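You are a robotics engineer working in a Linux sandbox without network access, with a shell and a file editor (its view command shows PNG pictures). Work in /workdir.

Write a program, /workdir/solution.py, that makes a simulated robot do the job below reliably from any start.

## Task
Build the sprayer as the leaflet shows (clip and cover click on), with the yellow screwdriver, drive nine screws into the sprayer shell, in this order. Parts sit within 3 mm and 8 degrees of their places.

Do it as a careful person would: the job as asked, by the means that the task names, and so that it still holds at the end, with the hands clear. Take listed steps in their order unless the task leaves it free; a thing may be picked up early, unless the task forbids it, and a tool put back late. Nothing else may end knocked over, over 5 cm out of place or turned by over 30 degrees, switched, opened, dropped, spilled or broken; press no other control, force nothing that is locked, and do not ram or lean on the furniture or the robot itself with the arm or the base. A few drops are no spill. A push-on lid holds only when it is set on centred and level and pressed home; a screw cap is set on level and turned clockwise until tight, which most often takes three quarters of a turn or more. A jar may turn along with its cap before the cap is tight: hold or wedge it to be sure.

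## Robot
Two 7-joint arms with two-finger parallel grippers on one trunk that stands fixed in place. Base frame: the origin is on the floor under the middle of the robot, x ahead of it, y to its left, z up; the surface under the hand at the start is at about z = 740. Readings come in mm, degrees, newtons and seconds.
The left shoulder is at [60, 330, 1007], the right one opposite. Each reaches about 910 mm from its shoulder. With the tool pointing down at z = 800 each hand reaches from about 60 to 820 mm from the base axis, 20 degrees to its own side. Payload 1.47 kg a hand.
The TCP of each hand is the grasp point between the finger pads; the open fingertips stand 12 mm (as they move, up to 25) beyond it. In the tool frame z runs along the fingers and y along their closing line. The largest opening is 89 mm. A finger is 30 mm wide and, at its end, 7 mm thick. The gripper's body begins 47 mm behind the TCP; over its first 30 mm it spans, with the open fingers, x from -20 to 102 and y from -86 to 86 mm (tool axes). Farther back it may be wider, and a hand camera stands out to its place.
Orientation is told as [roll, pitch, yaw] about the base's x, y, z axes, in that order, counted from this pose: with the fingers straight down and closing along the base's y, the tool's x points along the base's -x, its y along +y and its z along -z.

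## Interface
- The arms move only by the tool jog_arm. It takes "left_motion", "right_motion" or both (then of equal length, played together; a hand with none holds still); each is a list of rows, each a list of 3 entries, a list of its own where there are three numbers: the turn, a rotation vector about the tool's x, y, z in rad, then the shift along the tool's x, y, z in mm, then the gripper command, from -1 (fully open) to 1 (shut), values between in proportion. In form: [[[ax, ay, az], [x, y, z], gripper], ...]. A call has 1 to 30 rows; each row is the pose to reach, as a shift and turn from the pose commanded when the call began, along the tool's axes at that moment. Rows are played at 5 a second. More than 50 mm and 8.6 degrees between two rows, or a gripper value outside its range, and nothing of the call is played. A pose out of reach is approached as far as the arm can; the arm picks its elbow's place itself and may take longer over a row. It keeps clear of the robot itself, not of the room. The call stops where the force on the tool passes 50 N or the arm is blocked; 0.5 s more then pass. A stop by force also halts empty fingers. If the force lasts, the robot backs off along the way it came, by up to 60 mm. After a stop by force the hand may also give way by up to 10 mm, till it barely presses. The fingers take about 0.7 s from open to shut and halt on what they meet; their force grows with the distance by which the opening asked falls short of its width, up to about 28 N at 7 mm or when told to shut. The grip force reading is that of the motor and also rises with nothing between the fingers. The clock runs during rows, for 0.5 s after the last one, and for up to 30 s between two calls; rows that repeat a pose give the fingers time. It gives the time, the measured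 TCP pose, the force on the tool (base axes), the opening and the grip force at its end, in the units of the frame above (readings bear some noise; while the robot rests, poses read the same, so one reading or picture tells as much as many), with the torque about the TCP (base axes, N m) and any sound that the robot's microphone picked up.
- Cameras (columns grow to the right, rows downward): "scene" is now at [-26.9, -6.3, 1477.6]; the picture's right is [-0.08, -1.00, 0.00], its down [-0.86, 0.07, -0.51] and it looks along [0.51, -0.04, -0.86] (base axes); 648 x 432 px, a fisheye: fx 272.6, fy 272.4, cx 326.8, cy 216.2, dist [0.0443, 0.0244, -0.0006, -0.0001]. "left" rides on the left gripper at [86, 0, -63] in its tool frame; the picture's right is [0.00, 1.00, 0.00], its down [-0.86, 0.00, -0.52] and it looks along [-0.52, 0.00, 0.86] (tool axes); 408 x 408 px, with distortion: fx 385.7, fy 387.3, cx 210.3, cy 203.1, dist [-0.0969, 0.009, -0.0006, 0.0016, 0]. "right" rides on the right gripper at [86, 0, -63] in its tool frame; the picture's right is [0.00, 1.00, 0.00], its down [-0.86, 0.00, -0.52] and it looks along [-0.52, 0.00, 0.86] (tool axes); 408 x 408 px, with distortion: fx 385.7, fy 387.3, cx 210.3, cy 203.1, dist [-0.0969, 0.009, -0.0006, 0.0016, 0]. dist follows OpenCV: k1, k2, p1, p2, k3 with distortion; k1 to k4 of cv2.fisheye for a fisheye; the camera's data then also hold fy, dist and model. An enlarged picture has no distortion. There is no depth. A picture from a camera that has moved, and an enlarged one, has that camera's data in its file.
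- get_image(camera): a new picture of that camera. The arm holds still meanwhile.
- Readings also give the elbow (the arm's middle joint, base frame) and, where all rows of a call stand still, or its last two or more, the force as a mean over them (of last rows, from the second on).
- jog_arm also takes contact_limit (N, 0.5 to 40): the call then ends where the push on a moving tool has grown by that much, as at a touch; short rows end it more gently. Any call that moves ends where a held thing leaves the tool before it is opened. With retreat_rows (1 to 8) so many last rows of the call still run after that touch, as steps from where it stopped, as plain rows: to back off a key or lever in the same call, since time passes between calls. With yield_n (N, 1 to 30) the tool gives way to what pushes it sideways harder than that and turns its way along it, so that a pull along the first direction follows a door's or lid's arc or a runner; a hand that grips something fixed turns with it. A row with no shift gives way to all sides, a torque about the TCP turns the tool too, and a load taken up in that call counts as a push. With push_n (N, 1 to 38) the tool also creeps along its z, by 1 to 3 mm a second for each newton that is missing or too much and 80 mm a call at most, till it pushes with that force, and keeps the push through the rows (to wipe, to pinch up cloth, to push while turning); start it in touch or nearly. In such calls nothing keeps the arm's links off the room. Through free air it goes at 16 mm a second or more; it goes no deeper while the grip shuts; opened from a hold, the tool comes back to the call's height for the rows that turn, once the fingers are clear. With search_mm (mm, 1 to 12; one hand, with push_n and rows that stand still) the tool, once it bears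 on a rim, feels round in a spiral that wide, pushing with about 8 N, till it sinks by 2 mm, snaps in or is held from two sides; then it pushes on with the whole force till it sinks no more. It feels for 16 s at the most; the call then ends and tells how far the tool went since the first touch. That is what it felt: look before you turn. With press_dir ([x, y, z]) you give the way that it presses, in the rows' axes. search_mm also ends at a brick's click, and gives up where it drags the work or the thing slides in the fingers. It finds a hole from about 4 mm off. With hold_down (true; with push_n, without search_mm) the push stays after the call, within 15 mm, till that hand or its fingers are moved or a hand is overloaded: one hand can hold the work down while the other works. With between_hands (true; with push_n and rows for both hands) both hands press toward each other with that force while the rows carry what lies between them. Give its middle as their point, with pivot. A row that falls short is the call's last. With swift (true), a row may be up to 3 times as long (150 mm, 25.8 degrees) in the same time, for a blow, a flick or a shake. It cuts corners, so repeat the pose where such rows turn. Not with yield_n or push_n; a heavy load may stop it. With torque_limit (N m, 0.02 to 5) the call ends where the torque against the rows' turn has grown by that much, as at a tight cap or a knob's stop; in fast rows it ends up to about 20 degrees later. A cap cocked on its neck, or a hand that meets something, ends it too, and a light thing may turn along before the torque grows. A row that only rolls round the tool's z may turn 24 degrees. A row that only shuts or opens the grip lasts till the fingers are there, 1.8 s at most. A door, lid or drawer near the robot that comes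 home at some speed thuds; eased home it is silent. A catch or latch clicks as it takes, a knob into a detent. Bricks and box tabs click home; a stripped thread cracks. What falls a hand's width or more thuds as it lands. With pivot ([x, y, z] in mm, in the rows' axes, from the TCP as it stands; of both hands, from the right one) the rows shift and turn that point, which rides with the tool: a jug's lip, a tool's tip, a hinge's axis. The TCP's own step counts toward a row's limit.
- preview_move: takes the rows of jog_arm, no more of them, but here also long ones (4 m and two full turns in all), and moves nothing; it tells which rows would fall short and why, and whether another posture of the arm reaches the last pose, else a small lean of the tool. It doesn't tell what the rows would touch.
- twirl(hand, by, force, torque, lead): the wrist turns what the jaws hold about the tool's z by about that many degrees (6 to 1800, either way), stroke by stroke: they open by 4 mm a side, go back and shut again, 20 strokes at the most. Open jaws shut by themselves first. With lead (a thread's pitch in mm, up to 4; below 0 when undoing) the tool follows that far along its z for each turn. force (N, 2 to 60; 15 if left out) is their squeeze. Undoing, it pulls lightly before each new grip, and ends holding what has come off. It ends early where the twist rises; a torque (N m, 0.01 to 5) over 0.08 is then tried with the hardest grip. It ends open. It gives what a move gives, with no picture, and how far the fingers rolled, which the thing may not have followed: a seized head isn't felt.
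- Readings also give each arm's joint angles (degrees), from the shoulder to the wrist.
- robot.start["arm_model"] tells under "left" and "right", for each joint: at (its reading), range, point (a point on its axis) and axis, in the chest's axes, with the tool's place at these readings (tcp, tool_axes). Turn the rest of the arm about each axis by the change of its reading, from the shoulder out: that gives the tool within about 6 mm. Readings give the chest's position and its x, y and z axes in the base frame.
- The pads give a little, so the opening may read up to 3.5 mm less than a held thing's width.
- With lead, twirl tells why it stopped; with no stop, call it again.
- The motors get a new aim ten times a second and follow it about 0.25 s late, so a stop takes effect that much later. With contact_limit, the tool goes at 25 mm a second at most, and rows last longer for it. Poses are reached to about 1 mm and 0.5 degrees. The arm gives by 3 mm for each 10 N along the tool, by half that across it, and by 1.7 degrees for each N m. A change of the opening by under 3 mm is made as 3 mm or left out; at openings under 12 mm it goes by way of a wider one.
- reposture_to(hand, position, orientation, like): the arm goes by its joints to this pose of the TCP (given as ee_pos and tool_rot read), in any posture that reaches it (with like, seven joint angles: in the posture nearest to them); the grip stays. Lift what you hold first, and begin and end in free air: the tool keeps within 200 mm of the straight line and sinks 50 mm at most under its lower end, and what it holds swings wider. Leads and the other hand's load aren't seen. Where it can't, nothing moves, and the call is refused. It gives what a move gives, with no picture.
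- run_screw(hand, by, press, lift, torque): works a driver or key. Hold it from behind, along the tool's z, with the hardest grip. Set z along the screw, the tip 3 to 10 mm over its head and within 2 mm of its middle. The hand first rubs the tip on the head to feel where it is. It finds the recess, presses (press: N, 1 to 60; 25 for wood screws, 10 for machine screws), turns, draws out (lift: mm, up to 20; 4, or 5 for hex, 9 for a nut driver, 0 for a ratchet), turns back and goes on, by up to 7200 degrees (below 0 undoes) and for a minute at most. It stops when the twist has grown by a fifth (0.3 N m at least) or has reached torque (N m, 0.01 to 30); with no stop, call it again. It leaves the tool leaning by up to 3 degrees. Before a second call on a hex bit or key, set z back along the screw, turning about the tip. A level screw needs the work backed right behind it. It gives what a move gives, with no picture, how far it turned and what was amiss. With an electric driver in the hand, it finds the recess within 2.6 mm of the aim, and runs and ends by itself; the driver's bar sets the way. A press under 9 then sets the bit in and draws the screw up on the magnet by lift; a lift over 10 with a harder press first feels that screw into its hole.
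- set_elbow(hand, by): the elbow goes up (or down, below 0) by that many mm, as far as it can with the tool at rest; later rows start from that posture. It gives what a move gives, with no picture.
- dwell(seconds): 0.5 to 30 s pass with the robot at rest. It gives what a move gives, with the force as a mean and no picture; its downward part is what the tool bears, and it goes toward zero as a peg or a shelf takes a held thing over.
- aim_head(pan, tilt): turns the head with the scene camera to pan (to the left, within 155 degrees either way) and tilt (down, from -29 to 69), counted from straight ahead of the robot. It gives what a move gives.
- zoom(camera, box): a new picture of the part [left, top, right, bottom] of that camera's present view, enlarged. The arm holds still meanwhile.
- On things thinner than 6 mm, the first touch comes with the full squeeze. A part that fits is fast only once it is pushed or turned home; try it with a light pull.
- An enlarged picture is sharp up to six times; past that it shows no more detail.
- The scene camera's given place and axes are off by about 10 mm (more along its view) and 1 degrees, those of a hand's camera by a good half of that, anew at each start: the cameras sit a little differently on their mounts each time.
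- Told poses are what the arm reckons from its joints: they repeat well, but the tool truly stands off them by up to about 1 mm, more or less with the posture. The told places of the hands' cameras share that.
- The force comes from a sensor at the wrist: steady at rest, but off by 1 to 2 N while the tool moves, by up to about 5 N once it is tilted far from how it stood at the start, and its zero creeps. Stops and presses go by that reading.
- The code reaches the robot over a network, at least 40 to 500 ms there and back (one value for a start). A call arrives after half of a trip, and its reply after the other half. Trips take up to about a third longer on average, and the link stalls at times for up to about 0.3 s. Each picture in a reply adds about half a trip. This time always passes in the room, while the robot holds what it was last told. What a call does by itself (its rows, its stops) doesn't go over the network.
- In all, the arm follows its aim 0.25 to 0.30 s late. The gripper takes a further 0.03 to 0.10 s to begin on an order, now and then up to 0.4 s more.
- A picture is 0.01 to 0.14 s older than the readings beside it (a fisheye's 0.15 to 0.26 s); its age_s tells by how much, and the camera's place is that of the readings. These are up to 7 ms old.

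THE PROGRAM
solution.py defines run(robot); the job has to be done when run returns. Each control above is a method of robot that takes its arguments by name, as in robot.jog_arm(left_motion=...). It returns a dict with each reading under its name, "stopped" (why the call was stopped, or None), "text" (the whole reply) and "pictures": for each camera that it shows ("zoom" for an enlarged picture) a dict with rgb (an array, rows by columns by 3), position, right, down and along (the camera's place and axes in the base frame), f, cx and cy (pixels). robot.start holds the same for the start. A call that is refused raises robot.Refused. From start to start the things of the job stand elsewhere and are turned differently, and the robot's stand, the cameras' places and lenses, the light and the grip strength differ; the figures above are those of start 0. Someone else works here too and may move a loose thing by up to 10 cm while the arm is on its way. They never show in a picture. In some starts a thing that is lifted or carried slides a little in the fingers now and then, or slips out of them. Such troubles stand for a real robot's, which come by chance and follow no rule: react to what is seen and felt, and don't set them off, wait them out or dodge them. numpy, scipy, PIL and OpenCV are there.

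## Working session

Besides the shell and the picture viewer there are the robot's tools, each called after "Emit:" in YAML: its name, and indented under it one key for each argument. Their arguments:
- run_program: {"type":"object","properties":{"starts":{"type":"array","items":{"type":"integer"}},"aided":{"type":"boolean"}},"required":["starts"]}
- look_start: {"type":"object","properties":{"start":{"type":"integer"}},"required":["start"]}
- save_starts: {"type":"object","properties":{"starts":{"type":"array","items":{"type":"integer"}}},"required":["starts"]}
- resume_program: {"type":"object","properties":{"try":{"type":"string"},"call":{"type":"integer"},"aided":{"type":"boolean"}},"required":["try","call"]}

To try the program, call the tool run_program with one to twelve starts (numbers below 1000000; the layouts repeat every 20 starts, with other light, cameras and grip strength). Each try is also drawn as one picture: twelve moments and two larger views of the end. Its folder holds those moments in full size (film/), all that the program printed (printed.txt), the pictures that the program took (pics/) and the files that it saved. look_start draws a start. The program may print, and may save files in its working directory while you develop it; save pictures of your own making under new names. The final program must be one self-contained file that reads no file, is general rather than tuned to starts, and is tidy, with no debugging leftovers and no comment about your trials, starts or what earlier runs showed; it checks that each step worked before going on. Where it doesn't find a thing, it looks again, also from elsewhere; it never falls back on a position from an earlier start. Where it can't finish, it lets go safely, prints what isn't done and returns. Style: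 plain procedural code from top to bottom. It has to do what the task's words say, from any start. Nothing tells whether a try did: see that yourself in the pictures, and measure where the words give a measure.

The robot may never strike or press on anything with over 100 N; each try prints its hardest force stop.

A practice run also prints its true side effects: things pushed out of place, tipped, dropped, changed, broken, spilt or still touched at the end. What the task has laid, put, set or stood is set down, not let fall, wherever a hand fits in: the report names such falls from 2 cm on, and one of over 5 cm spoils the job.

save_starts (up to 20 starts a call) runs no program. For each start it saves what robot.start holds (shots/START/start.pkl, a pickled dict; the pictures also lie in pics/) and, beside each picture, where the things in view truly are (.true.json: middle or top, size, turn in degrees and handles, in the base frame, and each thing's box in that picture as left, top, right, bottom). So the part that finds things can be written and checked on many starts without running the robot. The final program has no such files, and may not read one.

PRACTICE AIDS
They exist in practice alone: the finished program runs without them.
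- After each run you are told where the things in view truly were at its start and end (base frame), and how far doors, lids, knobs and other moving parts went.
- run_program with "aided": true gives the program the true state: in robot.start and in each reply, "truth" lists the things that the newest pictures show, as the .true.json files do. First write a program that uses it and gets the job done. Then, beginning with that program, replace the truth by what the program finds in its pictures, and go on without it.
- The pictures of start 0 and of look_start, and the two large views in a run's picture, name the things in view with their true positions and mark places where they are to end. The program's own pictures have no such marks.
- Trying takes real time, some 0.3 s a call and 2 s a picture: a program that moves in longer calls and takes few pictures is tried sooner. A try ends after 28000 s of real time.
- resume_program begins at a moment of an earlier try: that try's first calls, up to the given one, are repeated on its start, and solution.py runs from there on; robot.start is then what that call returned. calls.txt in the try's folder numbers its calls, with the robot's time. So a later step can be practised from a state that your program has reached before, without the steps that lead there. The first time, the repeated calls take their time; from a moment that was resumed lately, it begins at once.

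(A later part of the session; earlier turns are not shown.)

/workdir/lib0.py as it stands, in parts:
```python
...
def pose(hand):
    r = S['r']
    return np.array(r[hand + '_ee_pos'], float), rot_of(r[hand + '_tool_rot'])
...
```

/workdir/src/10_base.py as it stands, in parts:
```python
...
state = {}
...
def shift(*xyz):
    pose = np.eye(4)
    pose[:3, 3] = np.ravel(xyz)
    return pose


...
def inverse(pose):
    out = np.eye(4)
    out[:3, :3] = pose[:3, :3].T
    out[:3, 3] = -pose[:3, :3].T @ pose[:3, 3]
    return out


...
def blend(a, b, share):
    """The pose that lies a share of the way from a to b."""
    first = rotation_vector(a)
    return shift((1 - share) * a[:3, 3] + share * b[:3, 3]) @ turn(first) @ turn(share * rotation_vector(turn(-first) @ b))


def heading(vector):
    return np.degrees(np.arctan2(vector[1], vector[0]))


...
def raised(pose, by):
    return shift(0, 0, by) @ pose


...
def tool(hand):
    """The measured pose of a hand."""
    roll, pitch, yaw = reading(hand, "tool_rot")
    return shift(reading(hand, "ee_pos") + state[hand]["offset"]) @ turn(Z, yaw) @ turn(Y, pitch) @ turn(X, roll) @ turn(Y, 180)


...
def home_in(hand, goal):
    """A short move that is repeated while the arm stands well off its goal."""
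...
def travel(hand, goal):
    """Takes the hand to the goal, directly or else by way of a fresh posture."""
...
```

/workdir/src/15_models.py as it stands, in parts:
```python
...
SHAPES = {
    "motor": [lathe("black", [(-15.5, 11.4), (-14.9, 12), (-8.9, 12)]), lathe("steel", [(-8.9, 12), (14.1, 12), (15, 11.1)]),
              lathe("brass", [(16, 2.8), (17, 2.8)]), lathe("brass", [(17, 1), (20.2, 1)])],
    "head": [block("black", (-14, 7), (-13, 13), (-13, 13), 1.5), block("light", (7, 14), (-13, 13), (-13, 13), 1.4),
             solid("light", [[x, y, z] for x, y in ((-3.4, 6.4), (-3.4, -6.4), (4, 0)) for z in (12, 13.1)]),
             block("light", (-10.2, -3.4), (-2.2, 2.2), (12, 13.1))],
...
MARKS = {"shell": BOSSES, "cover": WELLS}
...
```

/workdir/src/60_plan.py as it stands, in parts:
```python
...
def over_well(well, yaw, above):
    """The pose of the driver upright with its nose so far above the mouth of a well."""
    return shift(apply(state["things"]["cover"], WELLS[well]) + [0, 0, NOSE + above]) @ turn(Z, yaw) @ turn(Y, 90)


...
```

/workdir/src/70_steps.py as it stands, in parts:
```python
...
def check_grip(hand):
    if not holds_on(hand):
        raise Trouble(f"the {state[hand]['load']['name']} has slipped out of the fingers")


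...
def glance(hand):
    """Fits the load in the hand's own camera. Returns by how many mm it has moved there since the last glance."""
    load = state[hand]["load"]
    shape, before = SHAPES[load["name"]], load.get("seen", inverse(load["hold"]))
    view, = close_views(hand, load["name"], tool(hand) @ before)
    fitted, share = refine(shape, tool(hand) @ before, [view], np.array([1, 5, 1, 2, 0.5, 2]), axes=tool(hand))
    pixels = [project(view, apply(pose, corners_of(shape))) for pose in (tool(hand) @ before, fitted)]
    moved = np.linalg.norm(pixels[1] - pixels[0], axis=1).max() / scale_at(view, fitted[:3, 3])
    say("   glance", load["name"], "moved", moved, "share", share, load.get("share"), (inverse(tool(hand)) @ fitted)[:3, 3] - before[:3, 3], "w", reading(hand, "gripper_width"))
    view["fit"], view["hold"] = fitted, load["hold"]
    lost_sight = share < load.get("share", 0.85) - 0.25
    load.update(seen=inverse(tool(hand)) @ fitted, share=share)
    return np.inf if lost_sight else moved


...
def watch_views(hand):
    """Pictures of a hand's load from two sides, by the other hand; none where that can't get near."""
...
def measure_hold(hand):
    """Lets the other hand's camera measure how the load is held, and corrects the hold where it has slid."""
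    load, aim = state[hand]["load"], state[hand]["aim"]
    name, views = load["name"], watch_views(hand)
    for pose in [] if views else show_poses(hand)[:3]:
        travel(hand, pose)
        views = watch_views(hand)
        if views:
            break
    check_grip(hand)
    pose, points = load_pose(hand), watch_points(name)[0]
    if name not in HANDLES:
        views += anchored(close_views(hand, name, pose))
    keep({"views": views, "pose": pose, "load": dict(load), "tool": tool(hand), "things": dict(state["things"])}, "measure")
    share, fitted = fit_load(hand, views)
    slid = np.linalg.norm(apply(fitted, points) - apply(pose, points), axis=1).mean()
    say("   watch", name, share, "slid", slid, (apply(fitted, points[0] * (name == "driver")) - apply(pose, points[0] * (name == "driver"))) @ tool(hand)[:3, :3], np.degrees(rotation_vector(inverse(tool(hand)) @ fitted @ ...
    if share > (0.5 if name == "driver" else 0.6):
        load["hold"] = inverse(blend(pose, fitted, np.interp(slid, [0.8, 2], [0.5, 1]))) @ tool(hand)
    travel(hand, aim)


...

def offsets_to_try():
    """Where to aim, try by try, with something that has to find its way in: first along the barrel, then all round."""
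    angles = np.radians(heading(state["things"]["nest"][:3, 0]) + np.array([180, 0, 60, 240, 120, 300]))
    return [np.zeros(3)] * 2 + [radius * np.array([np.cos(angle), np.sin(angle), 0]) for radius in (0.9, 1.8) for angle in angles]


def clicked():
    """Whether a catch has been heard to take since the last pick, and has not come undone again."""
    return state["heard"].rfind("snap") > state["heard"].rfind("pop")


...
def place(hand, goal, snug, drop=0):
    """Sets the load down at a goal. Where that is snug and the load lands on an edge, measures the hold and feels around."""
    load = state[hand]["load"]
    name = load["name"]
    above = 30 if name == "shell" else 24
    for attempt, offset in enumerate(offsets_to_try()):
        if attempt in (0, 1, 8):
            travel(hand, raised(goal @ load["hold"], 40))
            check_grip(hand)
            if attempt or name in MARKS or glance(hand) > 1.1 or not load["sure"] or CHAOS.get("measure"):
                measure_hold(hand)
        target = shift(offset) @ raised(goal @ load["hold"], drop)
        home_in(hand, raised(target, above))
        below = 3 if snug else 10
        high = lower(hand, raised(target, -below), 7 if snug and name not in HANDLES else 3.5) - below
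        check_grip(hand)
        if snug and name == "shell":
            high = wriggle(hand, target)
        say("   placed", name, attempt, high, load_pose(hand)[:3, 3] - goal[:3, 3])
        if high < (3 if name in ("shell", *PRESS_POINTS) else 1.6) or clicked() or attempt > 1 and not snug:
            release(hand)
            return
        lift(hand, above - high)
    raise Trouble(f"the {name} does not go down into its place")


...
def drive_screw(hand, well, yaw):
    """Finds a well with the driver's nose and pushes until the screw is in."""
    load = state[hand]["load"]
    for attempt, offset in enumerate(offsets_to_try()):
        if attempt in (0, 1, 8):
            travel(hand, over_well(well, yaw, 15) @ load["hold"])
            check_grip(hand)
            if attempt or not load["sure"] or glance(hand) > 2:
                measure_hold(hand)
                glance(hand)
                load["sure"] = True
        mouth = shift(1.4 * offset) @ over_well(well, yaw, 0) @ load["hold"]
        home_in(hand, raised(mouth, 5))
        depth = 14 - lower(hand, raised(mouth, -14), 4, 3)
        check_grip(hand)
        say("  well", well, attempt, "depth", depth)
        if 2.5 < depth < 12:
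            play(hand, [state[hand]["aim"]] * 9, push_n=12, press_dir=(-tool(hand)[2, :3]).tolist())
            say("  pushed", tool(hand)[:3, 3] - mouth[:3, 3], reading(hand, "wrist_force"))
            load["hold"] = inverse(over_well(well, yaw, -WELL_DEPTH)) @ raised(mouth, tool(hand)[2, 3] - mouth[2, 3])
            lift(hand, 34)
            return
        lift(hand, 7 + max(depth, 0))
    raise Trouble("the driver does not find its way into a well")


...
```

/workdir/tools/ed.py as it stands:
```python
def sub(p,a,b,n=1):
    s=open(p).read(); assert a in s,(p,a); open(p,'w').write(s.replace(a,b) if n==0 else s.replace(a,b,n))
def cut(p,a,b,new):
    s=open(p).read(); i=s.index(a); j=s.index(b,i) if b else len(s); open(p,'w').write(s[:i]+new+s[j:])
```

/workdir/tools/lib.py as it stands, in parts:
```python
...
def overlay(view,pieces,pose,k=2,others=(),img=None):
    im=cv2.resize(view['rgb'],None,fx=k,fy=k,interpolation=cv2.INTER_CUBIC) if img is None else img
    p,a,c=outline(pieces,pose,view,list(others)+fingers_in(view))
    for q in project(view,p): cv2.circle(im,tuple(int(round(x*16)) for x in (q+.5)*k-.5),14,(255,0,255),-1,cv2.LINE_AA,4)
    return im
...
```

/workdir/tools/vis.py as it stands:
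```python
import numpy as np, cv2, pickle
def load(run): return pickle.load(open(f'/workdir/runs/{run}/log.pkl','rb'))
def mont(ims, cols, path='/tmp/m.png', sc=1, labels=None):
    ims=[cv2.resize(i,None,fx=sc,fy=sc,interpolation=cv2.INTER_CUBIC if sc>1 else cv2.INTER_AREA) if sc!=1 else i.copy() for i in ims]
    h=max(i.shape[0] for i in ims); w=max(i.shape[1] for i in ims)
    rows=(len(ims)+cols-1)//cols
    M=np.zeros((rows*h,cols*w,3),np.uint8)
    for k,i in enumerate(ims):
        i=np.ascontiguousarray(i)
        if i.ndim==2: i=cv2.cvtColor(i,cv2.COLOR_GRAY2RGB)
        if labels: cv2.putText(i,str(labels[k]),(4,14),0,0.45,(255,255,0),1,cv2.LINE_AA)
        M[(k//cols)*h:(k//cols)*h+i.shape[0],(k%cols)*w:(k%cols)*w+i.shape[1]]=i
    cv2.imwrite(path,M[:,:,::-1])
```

```bash
cd /workdir && python tools/summ.py 037 && for d in runs/037_*; do grep -h "seated clip" $d/out.txt | awk '{printf "%s ", $7}'; echo; done; grep -h " seated " runs/037_*/out.txt | grep -v "cover\|clip\|shell" | tr -d '[],' | awk '{d=sqrt($5*$5+$6*$6+$7*$7); if (d>1.2||$4<1.2) print}' | head -40
```

```text
## 037_start15
   clip | plan clip left False 6.68 31.6 0.0 hold 
   clip | watch cost 3.92 3
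   green | placed green 1 -0.38 [-0.17, -0.45, -0.38]
   cell | TROUBLE the right hand was stopped on its way: stopped in row 7 (right hand): the held thing left the tool; the commanded pose is now the measured one 614.1
   cell | let go: the cell has slipped out of the fingers
   cell | spots cell [[366.12, 31.28, 751.06]] near [386.62, 17.48, 807.36]
   cover | seated lamp right 1.13 [0.41, -0.49, 0.97] [0.43, 0.11, -0.25]
   screws | TROUBLE the right hand was stopped on its way: stopped in row 1 (right hand): the held thing left the tool; the commanded pose is now the measured one 948.1
   screws | let go: the driver has slipped out of the fingers
   screws | spots driver [[628.27, -104.21, 745.0]] near [620.57, -124.32, 790.18]
   screws | DONE ['screws'] 1265.3 250.86
   screws min 0.50
## 037_start20
   clip | plan clip right False 6.4 31.6 0.0 hold 
   screws | watch cost inf 0
   screws | DONE ['screws'] 1284.8 186.67
   screws min 0.50
## 037_start33
   head | plan head left False 1.76 28 0.0 hold [0
   clip | plan clip left False 6.8 31.6 0.0 hold [
   screws | well 8 1 depth 8.92
   screws | watch cost inf 0
   screws | DONE ['screws'] 1097.5 209.93
   screws min 0.44
## 037_start35
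   clip | plan clip left False 6.65 31.6 0.0 hold 
   screws | watch cost inf 0
   screws | inspect driver right 1.39 [620.62, -123.08, 757.88] [97.5, -0.62, 0.0] moved [1.51, 0.71] ground [0.
   screws | DONE ['screws'] 1137.0 180.68
   screws min 0.44
## 037_start36
   green | placed green 1 -0.3 [0.16, -0.39, -0.31]
   screws | DONE ['screws'] 1054.6 159.17
   screws min 0.40
## 037_start37
   clip | plan clip left False 6.76 31.6 0.0 hold 
   screws | DONE ['screws'] 1017.6 145.17
   screws min 0.38
## 037_start39
   head | plan head left False 2.16 28 0.0 hold [0
   head | watch cost inf 0
   head | watch cost inf 0
   head | placed head 1 2.94 [-0.11, 0.13, 2.94]
   head | placed head 2 9.34 [0.05, 0.33, 9.34]
   head | placed head 3 8.64 [-0.16, -0.47, 8.64]
   head | placed head 4 9.84 [0.6, -0.21, 9.84]
   head | placed head 5 2.94 [-0.18, 0.13, 2.94]
   head | placed head 6 10.04 [0.59, 0.63, 10.04]
   head | placed head 7 3.04 [-0.18, -0.23, 3.04]
   head | watch cost inf 0
   head | placed head 8 6.29 [0.27, 0.93, 6.29]
   head | placed head 9 5.99 [0.15, -0.62, 5.99]
   head | placed head 10 7.49 [1.55, -0.54, 7.5]
   head | placed head 11 -0.91 [-0.8, 0.41, -0.91]
   clip | plan clip right False 6.41 31.6 0.0 hold
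   lamp | seated lamp right 1.07 [0.09, 0.26, 0.38] [-0.64, 0.56, 0.54]
   switch | plan switch left False 7.76 20 0.0 hold 
   screws | watch cost 5.03 3
   screws | DONE ['screws'] 1622.2 244.21
   screws min 0.47
## 037_start50
   clip | plan clip right False 6.77 31.6 0.0 hold
   green | TROUBLE the right hand was stopped as it rose 420.7
   green | let go: the green has slipped out of the fingers
   green | spots green [[596.43, 82.32, 751.11]] near [598.39, 84.97, 788.41]
   screws | watch cost inf 0
   screws | watch cost 11.17 1
   screws | DONE ['screws'] 1106.0 178.64
   screws min 0.35
1.54] 0.28] 
1.39] 0.17] 
1.4] -0.05] 
1.44] 0.51] 
1.48] 0.22] 
1.52] 0.1] 
1.73] 0.58] 
1.46] 0.4] 
 seated jet right 1.7 0.88 0.97 -0.37 0.64 -0.6 -0.0
 seated lamp right 1.13 0.41 -0.49 0.97 0.43 0.11 -0.25
 seated motor left 1.92 1.13 0.06 -0.62 0.08 -0.63 0.0
 seated head left 1.74 0.74 -1.41 -0.18 0.51 -0.85 -4.29
 seated green right 1.45 0.42 0.65 -1.25 0.31 0.3 -0.73
 seated lamp right 1.18 0.34 0.07 0.46 -0.71 0.36 0.17
 seated cell right 1.71 0.64 1.99 0.06 -0.17 -0.0 1.45
 seated jet left 1.83 0.69 -0.28 1.31 0.5 -1.86 0.0
 seated green right 1.76 1.06 0.34 -0.78 -0.15 0.41 0.29
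 seated lamp right 1.07 0.09 0.26 0.38 -0.64 0.56 0.54
 seated jet left 1.79 -0.83 0.37 -1.2 -0.14 -0.43 -0.0
 seated lamp right 1.15 -0.2 0.82 0.62 -0.21 0.03 0.39
```

```bash
cd /workdir && sed -n '/CHECKPOINT head/,/CHECKPOINT clip/p' runs/037_start39/out.txt | grep -v "home\|lower\|anchor" | cut -c1-210 | head -60; cat > /tmp/v.py <<'E'
exec(open('/workdir/tools/lib.py').read())
L=load('037_start15')
ims=[v['rgb'] for v in L if v['tag']=='anchor'][-60:]
i=[k for k,v in enumerate(L) if v['tag']=='cell'][-1]
ims=[L[i]['rgb'],L[i+1]['rgb']]
L=load('037_start39')
ms=[v for v in L if v['tag']=='measure' and v['load']['name']=='head']
for m in ms[:4]:
    ims+=[overlay(v,SHAPES['head'],m['pose'],1) for v in m['views']]
mont(ims[:8],4)
E
python /tmp/v.py
```

```text
CHECKPOINT head 118 152.9
===== head 152.9 20.75
inspect head left 1.73 [780.61, 76.27, 753.35] [71.37, -0.44, 0.32] moved [0.78, 0.57] ground [0.35, 0.54] 
 plan head left False 2.16 28 0.0 hold [0.0, 4.43, 16.53] [0.0, -0.26, -0.97] tool z [0.25, -0.08, -0.97] goal [426.0, 36.0, 753.0] [0.0, 0.0, 1.0]
  hover 1.79 [-0.74, -0.09, -0.0] 0.0
  width 28.6 28 27.9 [-0.3, 0.0, 1.0]
   glance head moved 0.95 share 0.89 None [0.1, 0.58, -0.62] w 28.6
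   glance head moved 0.44 share 0.79 0.89 [0.19, -0.27, -0.02] w 27.9
   placed head 0 -0.3 [-0.07, -0.76, -0.29]
inspect head right 1.68 [426.06, 35.39, 753.31] [149.86, -0.24, -0.11] moved [0.62, 0.35] ground [0.31, 0.26] 
 plan head right True 1.17 26 0.0 hold [-0.0, 0.0, 22.24] [0.0, 0.0, -1.0] tool z [-0.0, 0.0, -1.0] goal [663.86, -58.59, 778.65] [0.0, 0.0, 1.0]
  hover 1.88 [-0.28, -0.01, -0.0] 0.0
  width 25.8 26 27.8 [0.3, 0.2, -0.4]
   glance head moved 0.73 share 0.95 None [-0.01, -0.54, -0.01] w 25.8
   glance head moved 1.83 share 0.97 0.95 [0.27, 1.3, 0.12] w 25.8
   watcher blocked True
   watcher blocked True
   watcher blocked True
   watch cost inf 0
   show [5.27, 5.46, 5.46, 5.48]
reposture left [117.2, -75.8, -56.0, 154.1, -88.7, 82.5, -101.9] [41.35, -33.44, -2.15, 159.86, -33.9, 22.51, -132.83] [375.73, 85.66, 970.19]
   -> [42.1, -33.3, -2.8, 159.9, -35.0, 22.7, -131.9] (np.float64(0.4473670847612808), np.float64(0.09672538450400421))
   watcher blocked True
   watch cost 6.76 2
   fits [0.42, 0.28, 0.94, 0.94, 0.44, 0.87, 0.94, 0.94, 0.94, 0.47]
   fits [0.35, 0.33, 0.94, 0.94, 0.33, 0.42, 0.94, 0.94, 0.94, 0.45]
   watch head 0.94 slid 1.21 [0.6, -0.8, -0.71] [0.15, 0.27, -0.05]  [553.86, 20.41, 843.3] [554.78, 20.8, 844.01]
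   placed head 0 4.62 [-0.26, -0.21, 4.63]
   watcher blocked True
   watcher blocked True
   watcher blocked True
   watch cost inf 0
   show [5.3, 5.37, 5.5, 5.52]
   watch cost 6.83 2
   fits [0.49, 0.31, 0.89, 0.9, 0.29, 0.89, 0.89, 0.9, 0.9, 0.59]
   fits [0.52, 0.3, 0.89, 0.9, 0.29, 0.46, 0.9, 0.9, 0.91, 0.58]
   watch head 0.9 slid 0.21 [-0.18, 0.1, -0.03] [-0.23, 0.01, 0.16]  [552.88, 20.07, 843.98] [552.7, 19.98, 844.01]
   placed head 1 2.94 [-0.11, 0.13, 2.94]
   placed head 2 9.34 [0.05, 0.33, 9.34]
   placed head 3 8.64 [-0.16, -0.47, 8.64]
   placed head 4 9.84 [0.6, -0.21, 9.84]
   placed head 5 2.94 [-0.18, 0.13, 2.94]
   placed head 6 10.04 [0.59, 0.63, 10.04]
   placed head 7 3.04 [-0.18, -0.23, 3.04]
   watcher blocked True
   watcher blocked True
   watcher blocked True
   watch cost inf 0
   show [5.29, 5.36, 5.56, 5.58]
   watch cost 6.83 2
   fits [0.87, 0.29, 0.43, 0.45, 0.34, 0.33, 0.54, 0.87, 0.49, 0.43]
   fits [0.43, 0.35, 0.87, 0.87, 0.36, 0.52, 0.86, 0.87, 0.87, 0.49]
   watch head 0.87 slid 3.77 [0.43, -0.17, 3.75] [0.13, -0.47, 0.14]  [554.05, 20.86, 843.19] [554.47, 21.03, 839.44]
   placed head 8 6.29 [0.27, 0.93, 6.29]
   placed head 9 5.99 [0.15, -0.62, 5.99]
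   placed head 10 7.49 [1.55, -0.54, 7.5]
   placed head 11 -0.91 [-0.8, 0.41, -0.91]
 seated head right 1.81 [-0.27, -0.08, -0.13] [-0.6, -0.75, -1.52]
CHECKPOINT clip 253 423.5
```

View /tmp/m.png

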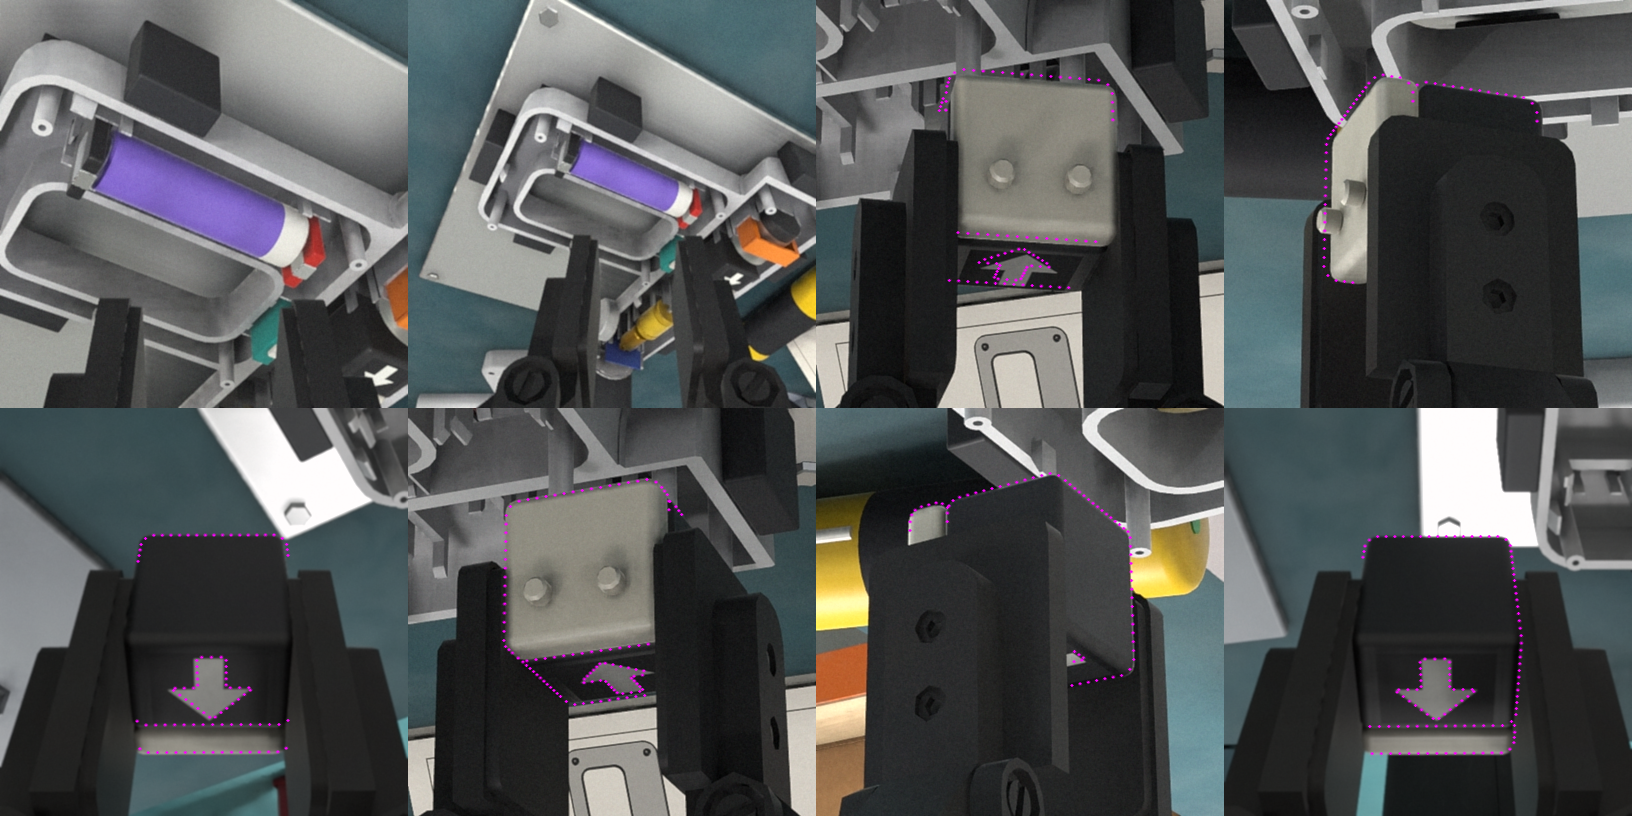

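```bash
cd /workdir && cat > /tmp/p4.py <<'E'
exec(open('/workdir/tools/ed.py').read())
B,F,BE,P,S='src/10_base.py','src/40_fit.py','src/50_bench.py','src/60_plan.py','src/70_steps.py'
sub(S,'''    load = state[hand]["load"]
    shape, before = SHAPES''','''    load = state[hand]["load"]
    if load["name"] in MARKS:
        return 0
    shape, before = SHAPES''')
sub(S,'"""Lets the other hand\'s camera measure how the load is held, and corrects the hold where it has slid."""','"""Lets the other hand\'s camera measure how the load is held, and corrects the hold. Returns by how many mm."""')
sub(S,'''    if share > (0.5 if name == "driver" else 0.6):
        load["hold"] = inverse(blend(pose, fitted, np.interp(slid, [0.8, 2], [0.5, 1]))) @ tool(hand)
    travel(hand, aim)
''','''    trust = np.interp(slid, [0.8, 2], [0.5, 1]) * (share > (0.5 if name == "driver" else 0.6))
    hold = inverse(blend(pose, fitted, trust)) @ tool(hand)
    load.update(hold=hold, seen=inverse(hold), sure=True)
    glance(hand)
    return trust * slid
''')
sub(S,'''    load, aim = state[hand]["load"], state[hand]["aim"]
    name, views = load["name"], watch_views(hand)
''','''    load = state[hand]["load"]
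    name, views = load["name"], watch_views(hand)
''')
cut(S,'def offsets_to_try(','def clicked(','''def aims(hand, hover, tolerance):
    """Yields where to aim, try by try, with a load that has to find its way in: first along the barrel, then all round.

    Each time the load is first brought to the hover pose. Its hold is measured where it may have slid, and after some misses.
    """
    angles = np.radians(heading(state["things"]["nest"][:3, 0]) + np.array([180, 0, 60, 240, 120, 300]))
    ring = list(np.column_stack([np.cos(angles), np.sin(angles), np.zeros(6)]))
    offsets = np.array([0 * X, 0 * X] + ring + [0 * X] + [2 * way for way in ring])
    load, misses = state[hand]["load"], 0
    for _ in range(20):
        travel(hand, hover @ load["hold"])
        check_grip(hand)
        if misses in (1, 8) or not load["sure"] or glance(hand) > tolerance:
            if measure_hold(hand) > 2:
                misses = min(misses, 1)
            travel(hand, hover @ load["hold"])
        yield offsets[misses % len(offsets)]
        misses += 1


''')
cut(S,'''    for attempt, offset in enumerate(offsets_to_try()):
        if attempt in (0, 1, 8):
            travel(hand, raised(goal''','        home_in(hand, raised(target, above))','''    for attempt, offset in enumerate(aims(hand, raised(goal, 40), 1.2)):
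        target = shift(0.9 * offset) @ raised(goal @ load["hold"], drop)
''')
cut(S,'''    for attempt, offset in enumerate(offsets_to_try()):
        if attempt in (0, 1, 8):
            travel(hand, over_well''','        home_in(hand, raised(mouth, 5))','''    for attempt, offset in enumerate(aims(hand, over_well(well, yaw, 15), 2)):
        mouth = shift(1.3 * offset) @ over_well(well, yaw, 0) @ load["hold"]
''')
E
python /tmp/p4.py; grep -n "def aims" -A75 src/70_steps.py | sed -n 38,72p; grep -h "glance" runs/037_*/out.txt | awk '$7!="None"{n[$2]++; if($4>1.2)a[$2]++; if($4>2)b[$2]++} END{for(k in n) print k,n[k],a[k]+0,b[k]+0}'
```

```text
433-def place(hand, goal, snug, drop=0):
434-    """Sets the load down at a goal. Where that is snug and the load lands on an edge, measures the hold and feels around."""
435-    load = state[hand]["load"]
436-    name = load["name"]
437-    above = 30 if name == "shell" else 24
438-    for attempt, offset in enumerate(aims(hand, raised(goal, 40), 1.2)):
439-        target = shift(0.9 * offset) @ raised(goal @ load["hold"], drop)
440-        home_in(hand, raised(target, above))
441-        below = 3 if snug else 10
442-        high = lower(hand, raised(target, -below), 7 if snug and name not in HANDLES else 3.5) - below
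443-        check_grip(hand)
444-        if snug and name == "shell":
445-            high = wriggle(hand, target)
446-        say("   placed", name, attempt, high, load_pose(hand)[:3, 3] - goal[:3, 3])
447-        if high < (3 if name in ("shell", *PRESS_POINTS) else 1.6) or clicked() or attempt > 1 and not snug:
448-            release(hand)
449-            return
450-        lift(hand, above - high)
451-    raise Trouble(f"the {name} does not go down into its place")
452-
453-
454-def let_go(hand):
455-    """Frees a hand of its load: puts it back where it came from, or failing that sets it down where it is."""
456-    load = state[hand]["load"]
457-    try:
458-        play(hand, [state[hand]["aim"]] * 2)
459-        check_grip(hand)
460-        place(hand, load["from"], False)
461-    except Trouble as trouble:
462-        say("  let go:", trouble)
463-        if state[hand]["load"] and holds_on(hand):
464-            lower(hand, raised(state[hand]["aim"], TABLE - load_pose(hand)[2, 3]), 4)
465-            release(hand)
466-        elif state[hand]["load"]:
467-            state["lost"][load["name"]] = load_pose(hand)[:3, 3]
clip 15 7 0
switch 9 1 0
driver 77 28 9
cell 8 0 0
red 8 0 0
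motor 8 0 0
jet 8 1 0
lamp 8 0 0
filter 8 0 0
black 8 0 0
head 10 2 1
green 8 0 0
```

```bash
cd /workdir && tools/build.sh && wc -l solution.py src/* && cat tools/build.sh && cat /tmp/main.py
```

```text
built
  2358 solution.py
   424 src/10_base.py
    72 src/12_solids.py
   117 src/15_models.py
    27 src/20_holes.py
   143 src/30_calibrate.py
   179 src/40_fit.py
   135 src/45_search.py
   264 src/50_bench.py
   258 src/60_plan.py
   631 src/70_steps.py
    58 src/80_run.py
    48 src/dev.py
  4714 total
#!/bin/bash
cd /workdir; cat src/[0-9]*.py src/dev.py ${1:-/tmp/main.py} > solution.py; python3 -m py_compile solution.py && echo built
def run(robot):
    job(robot)
```

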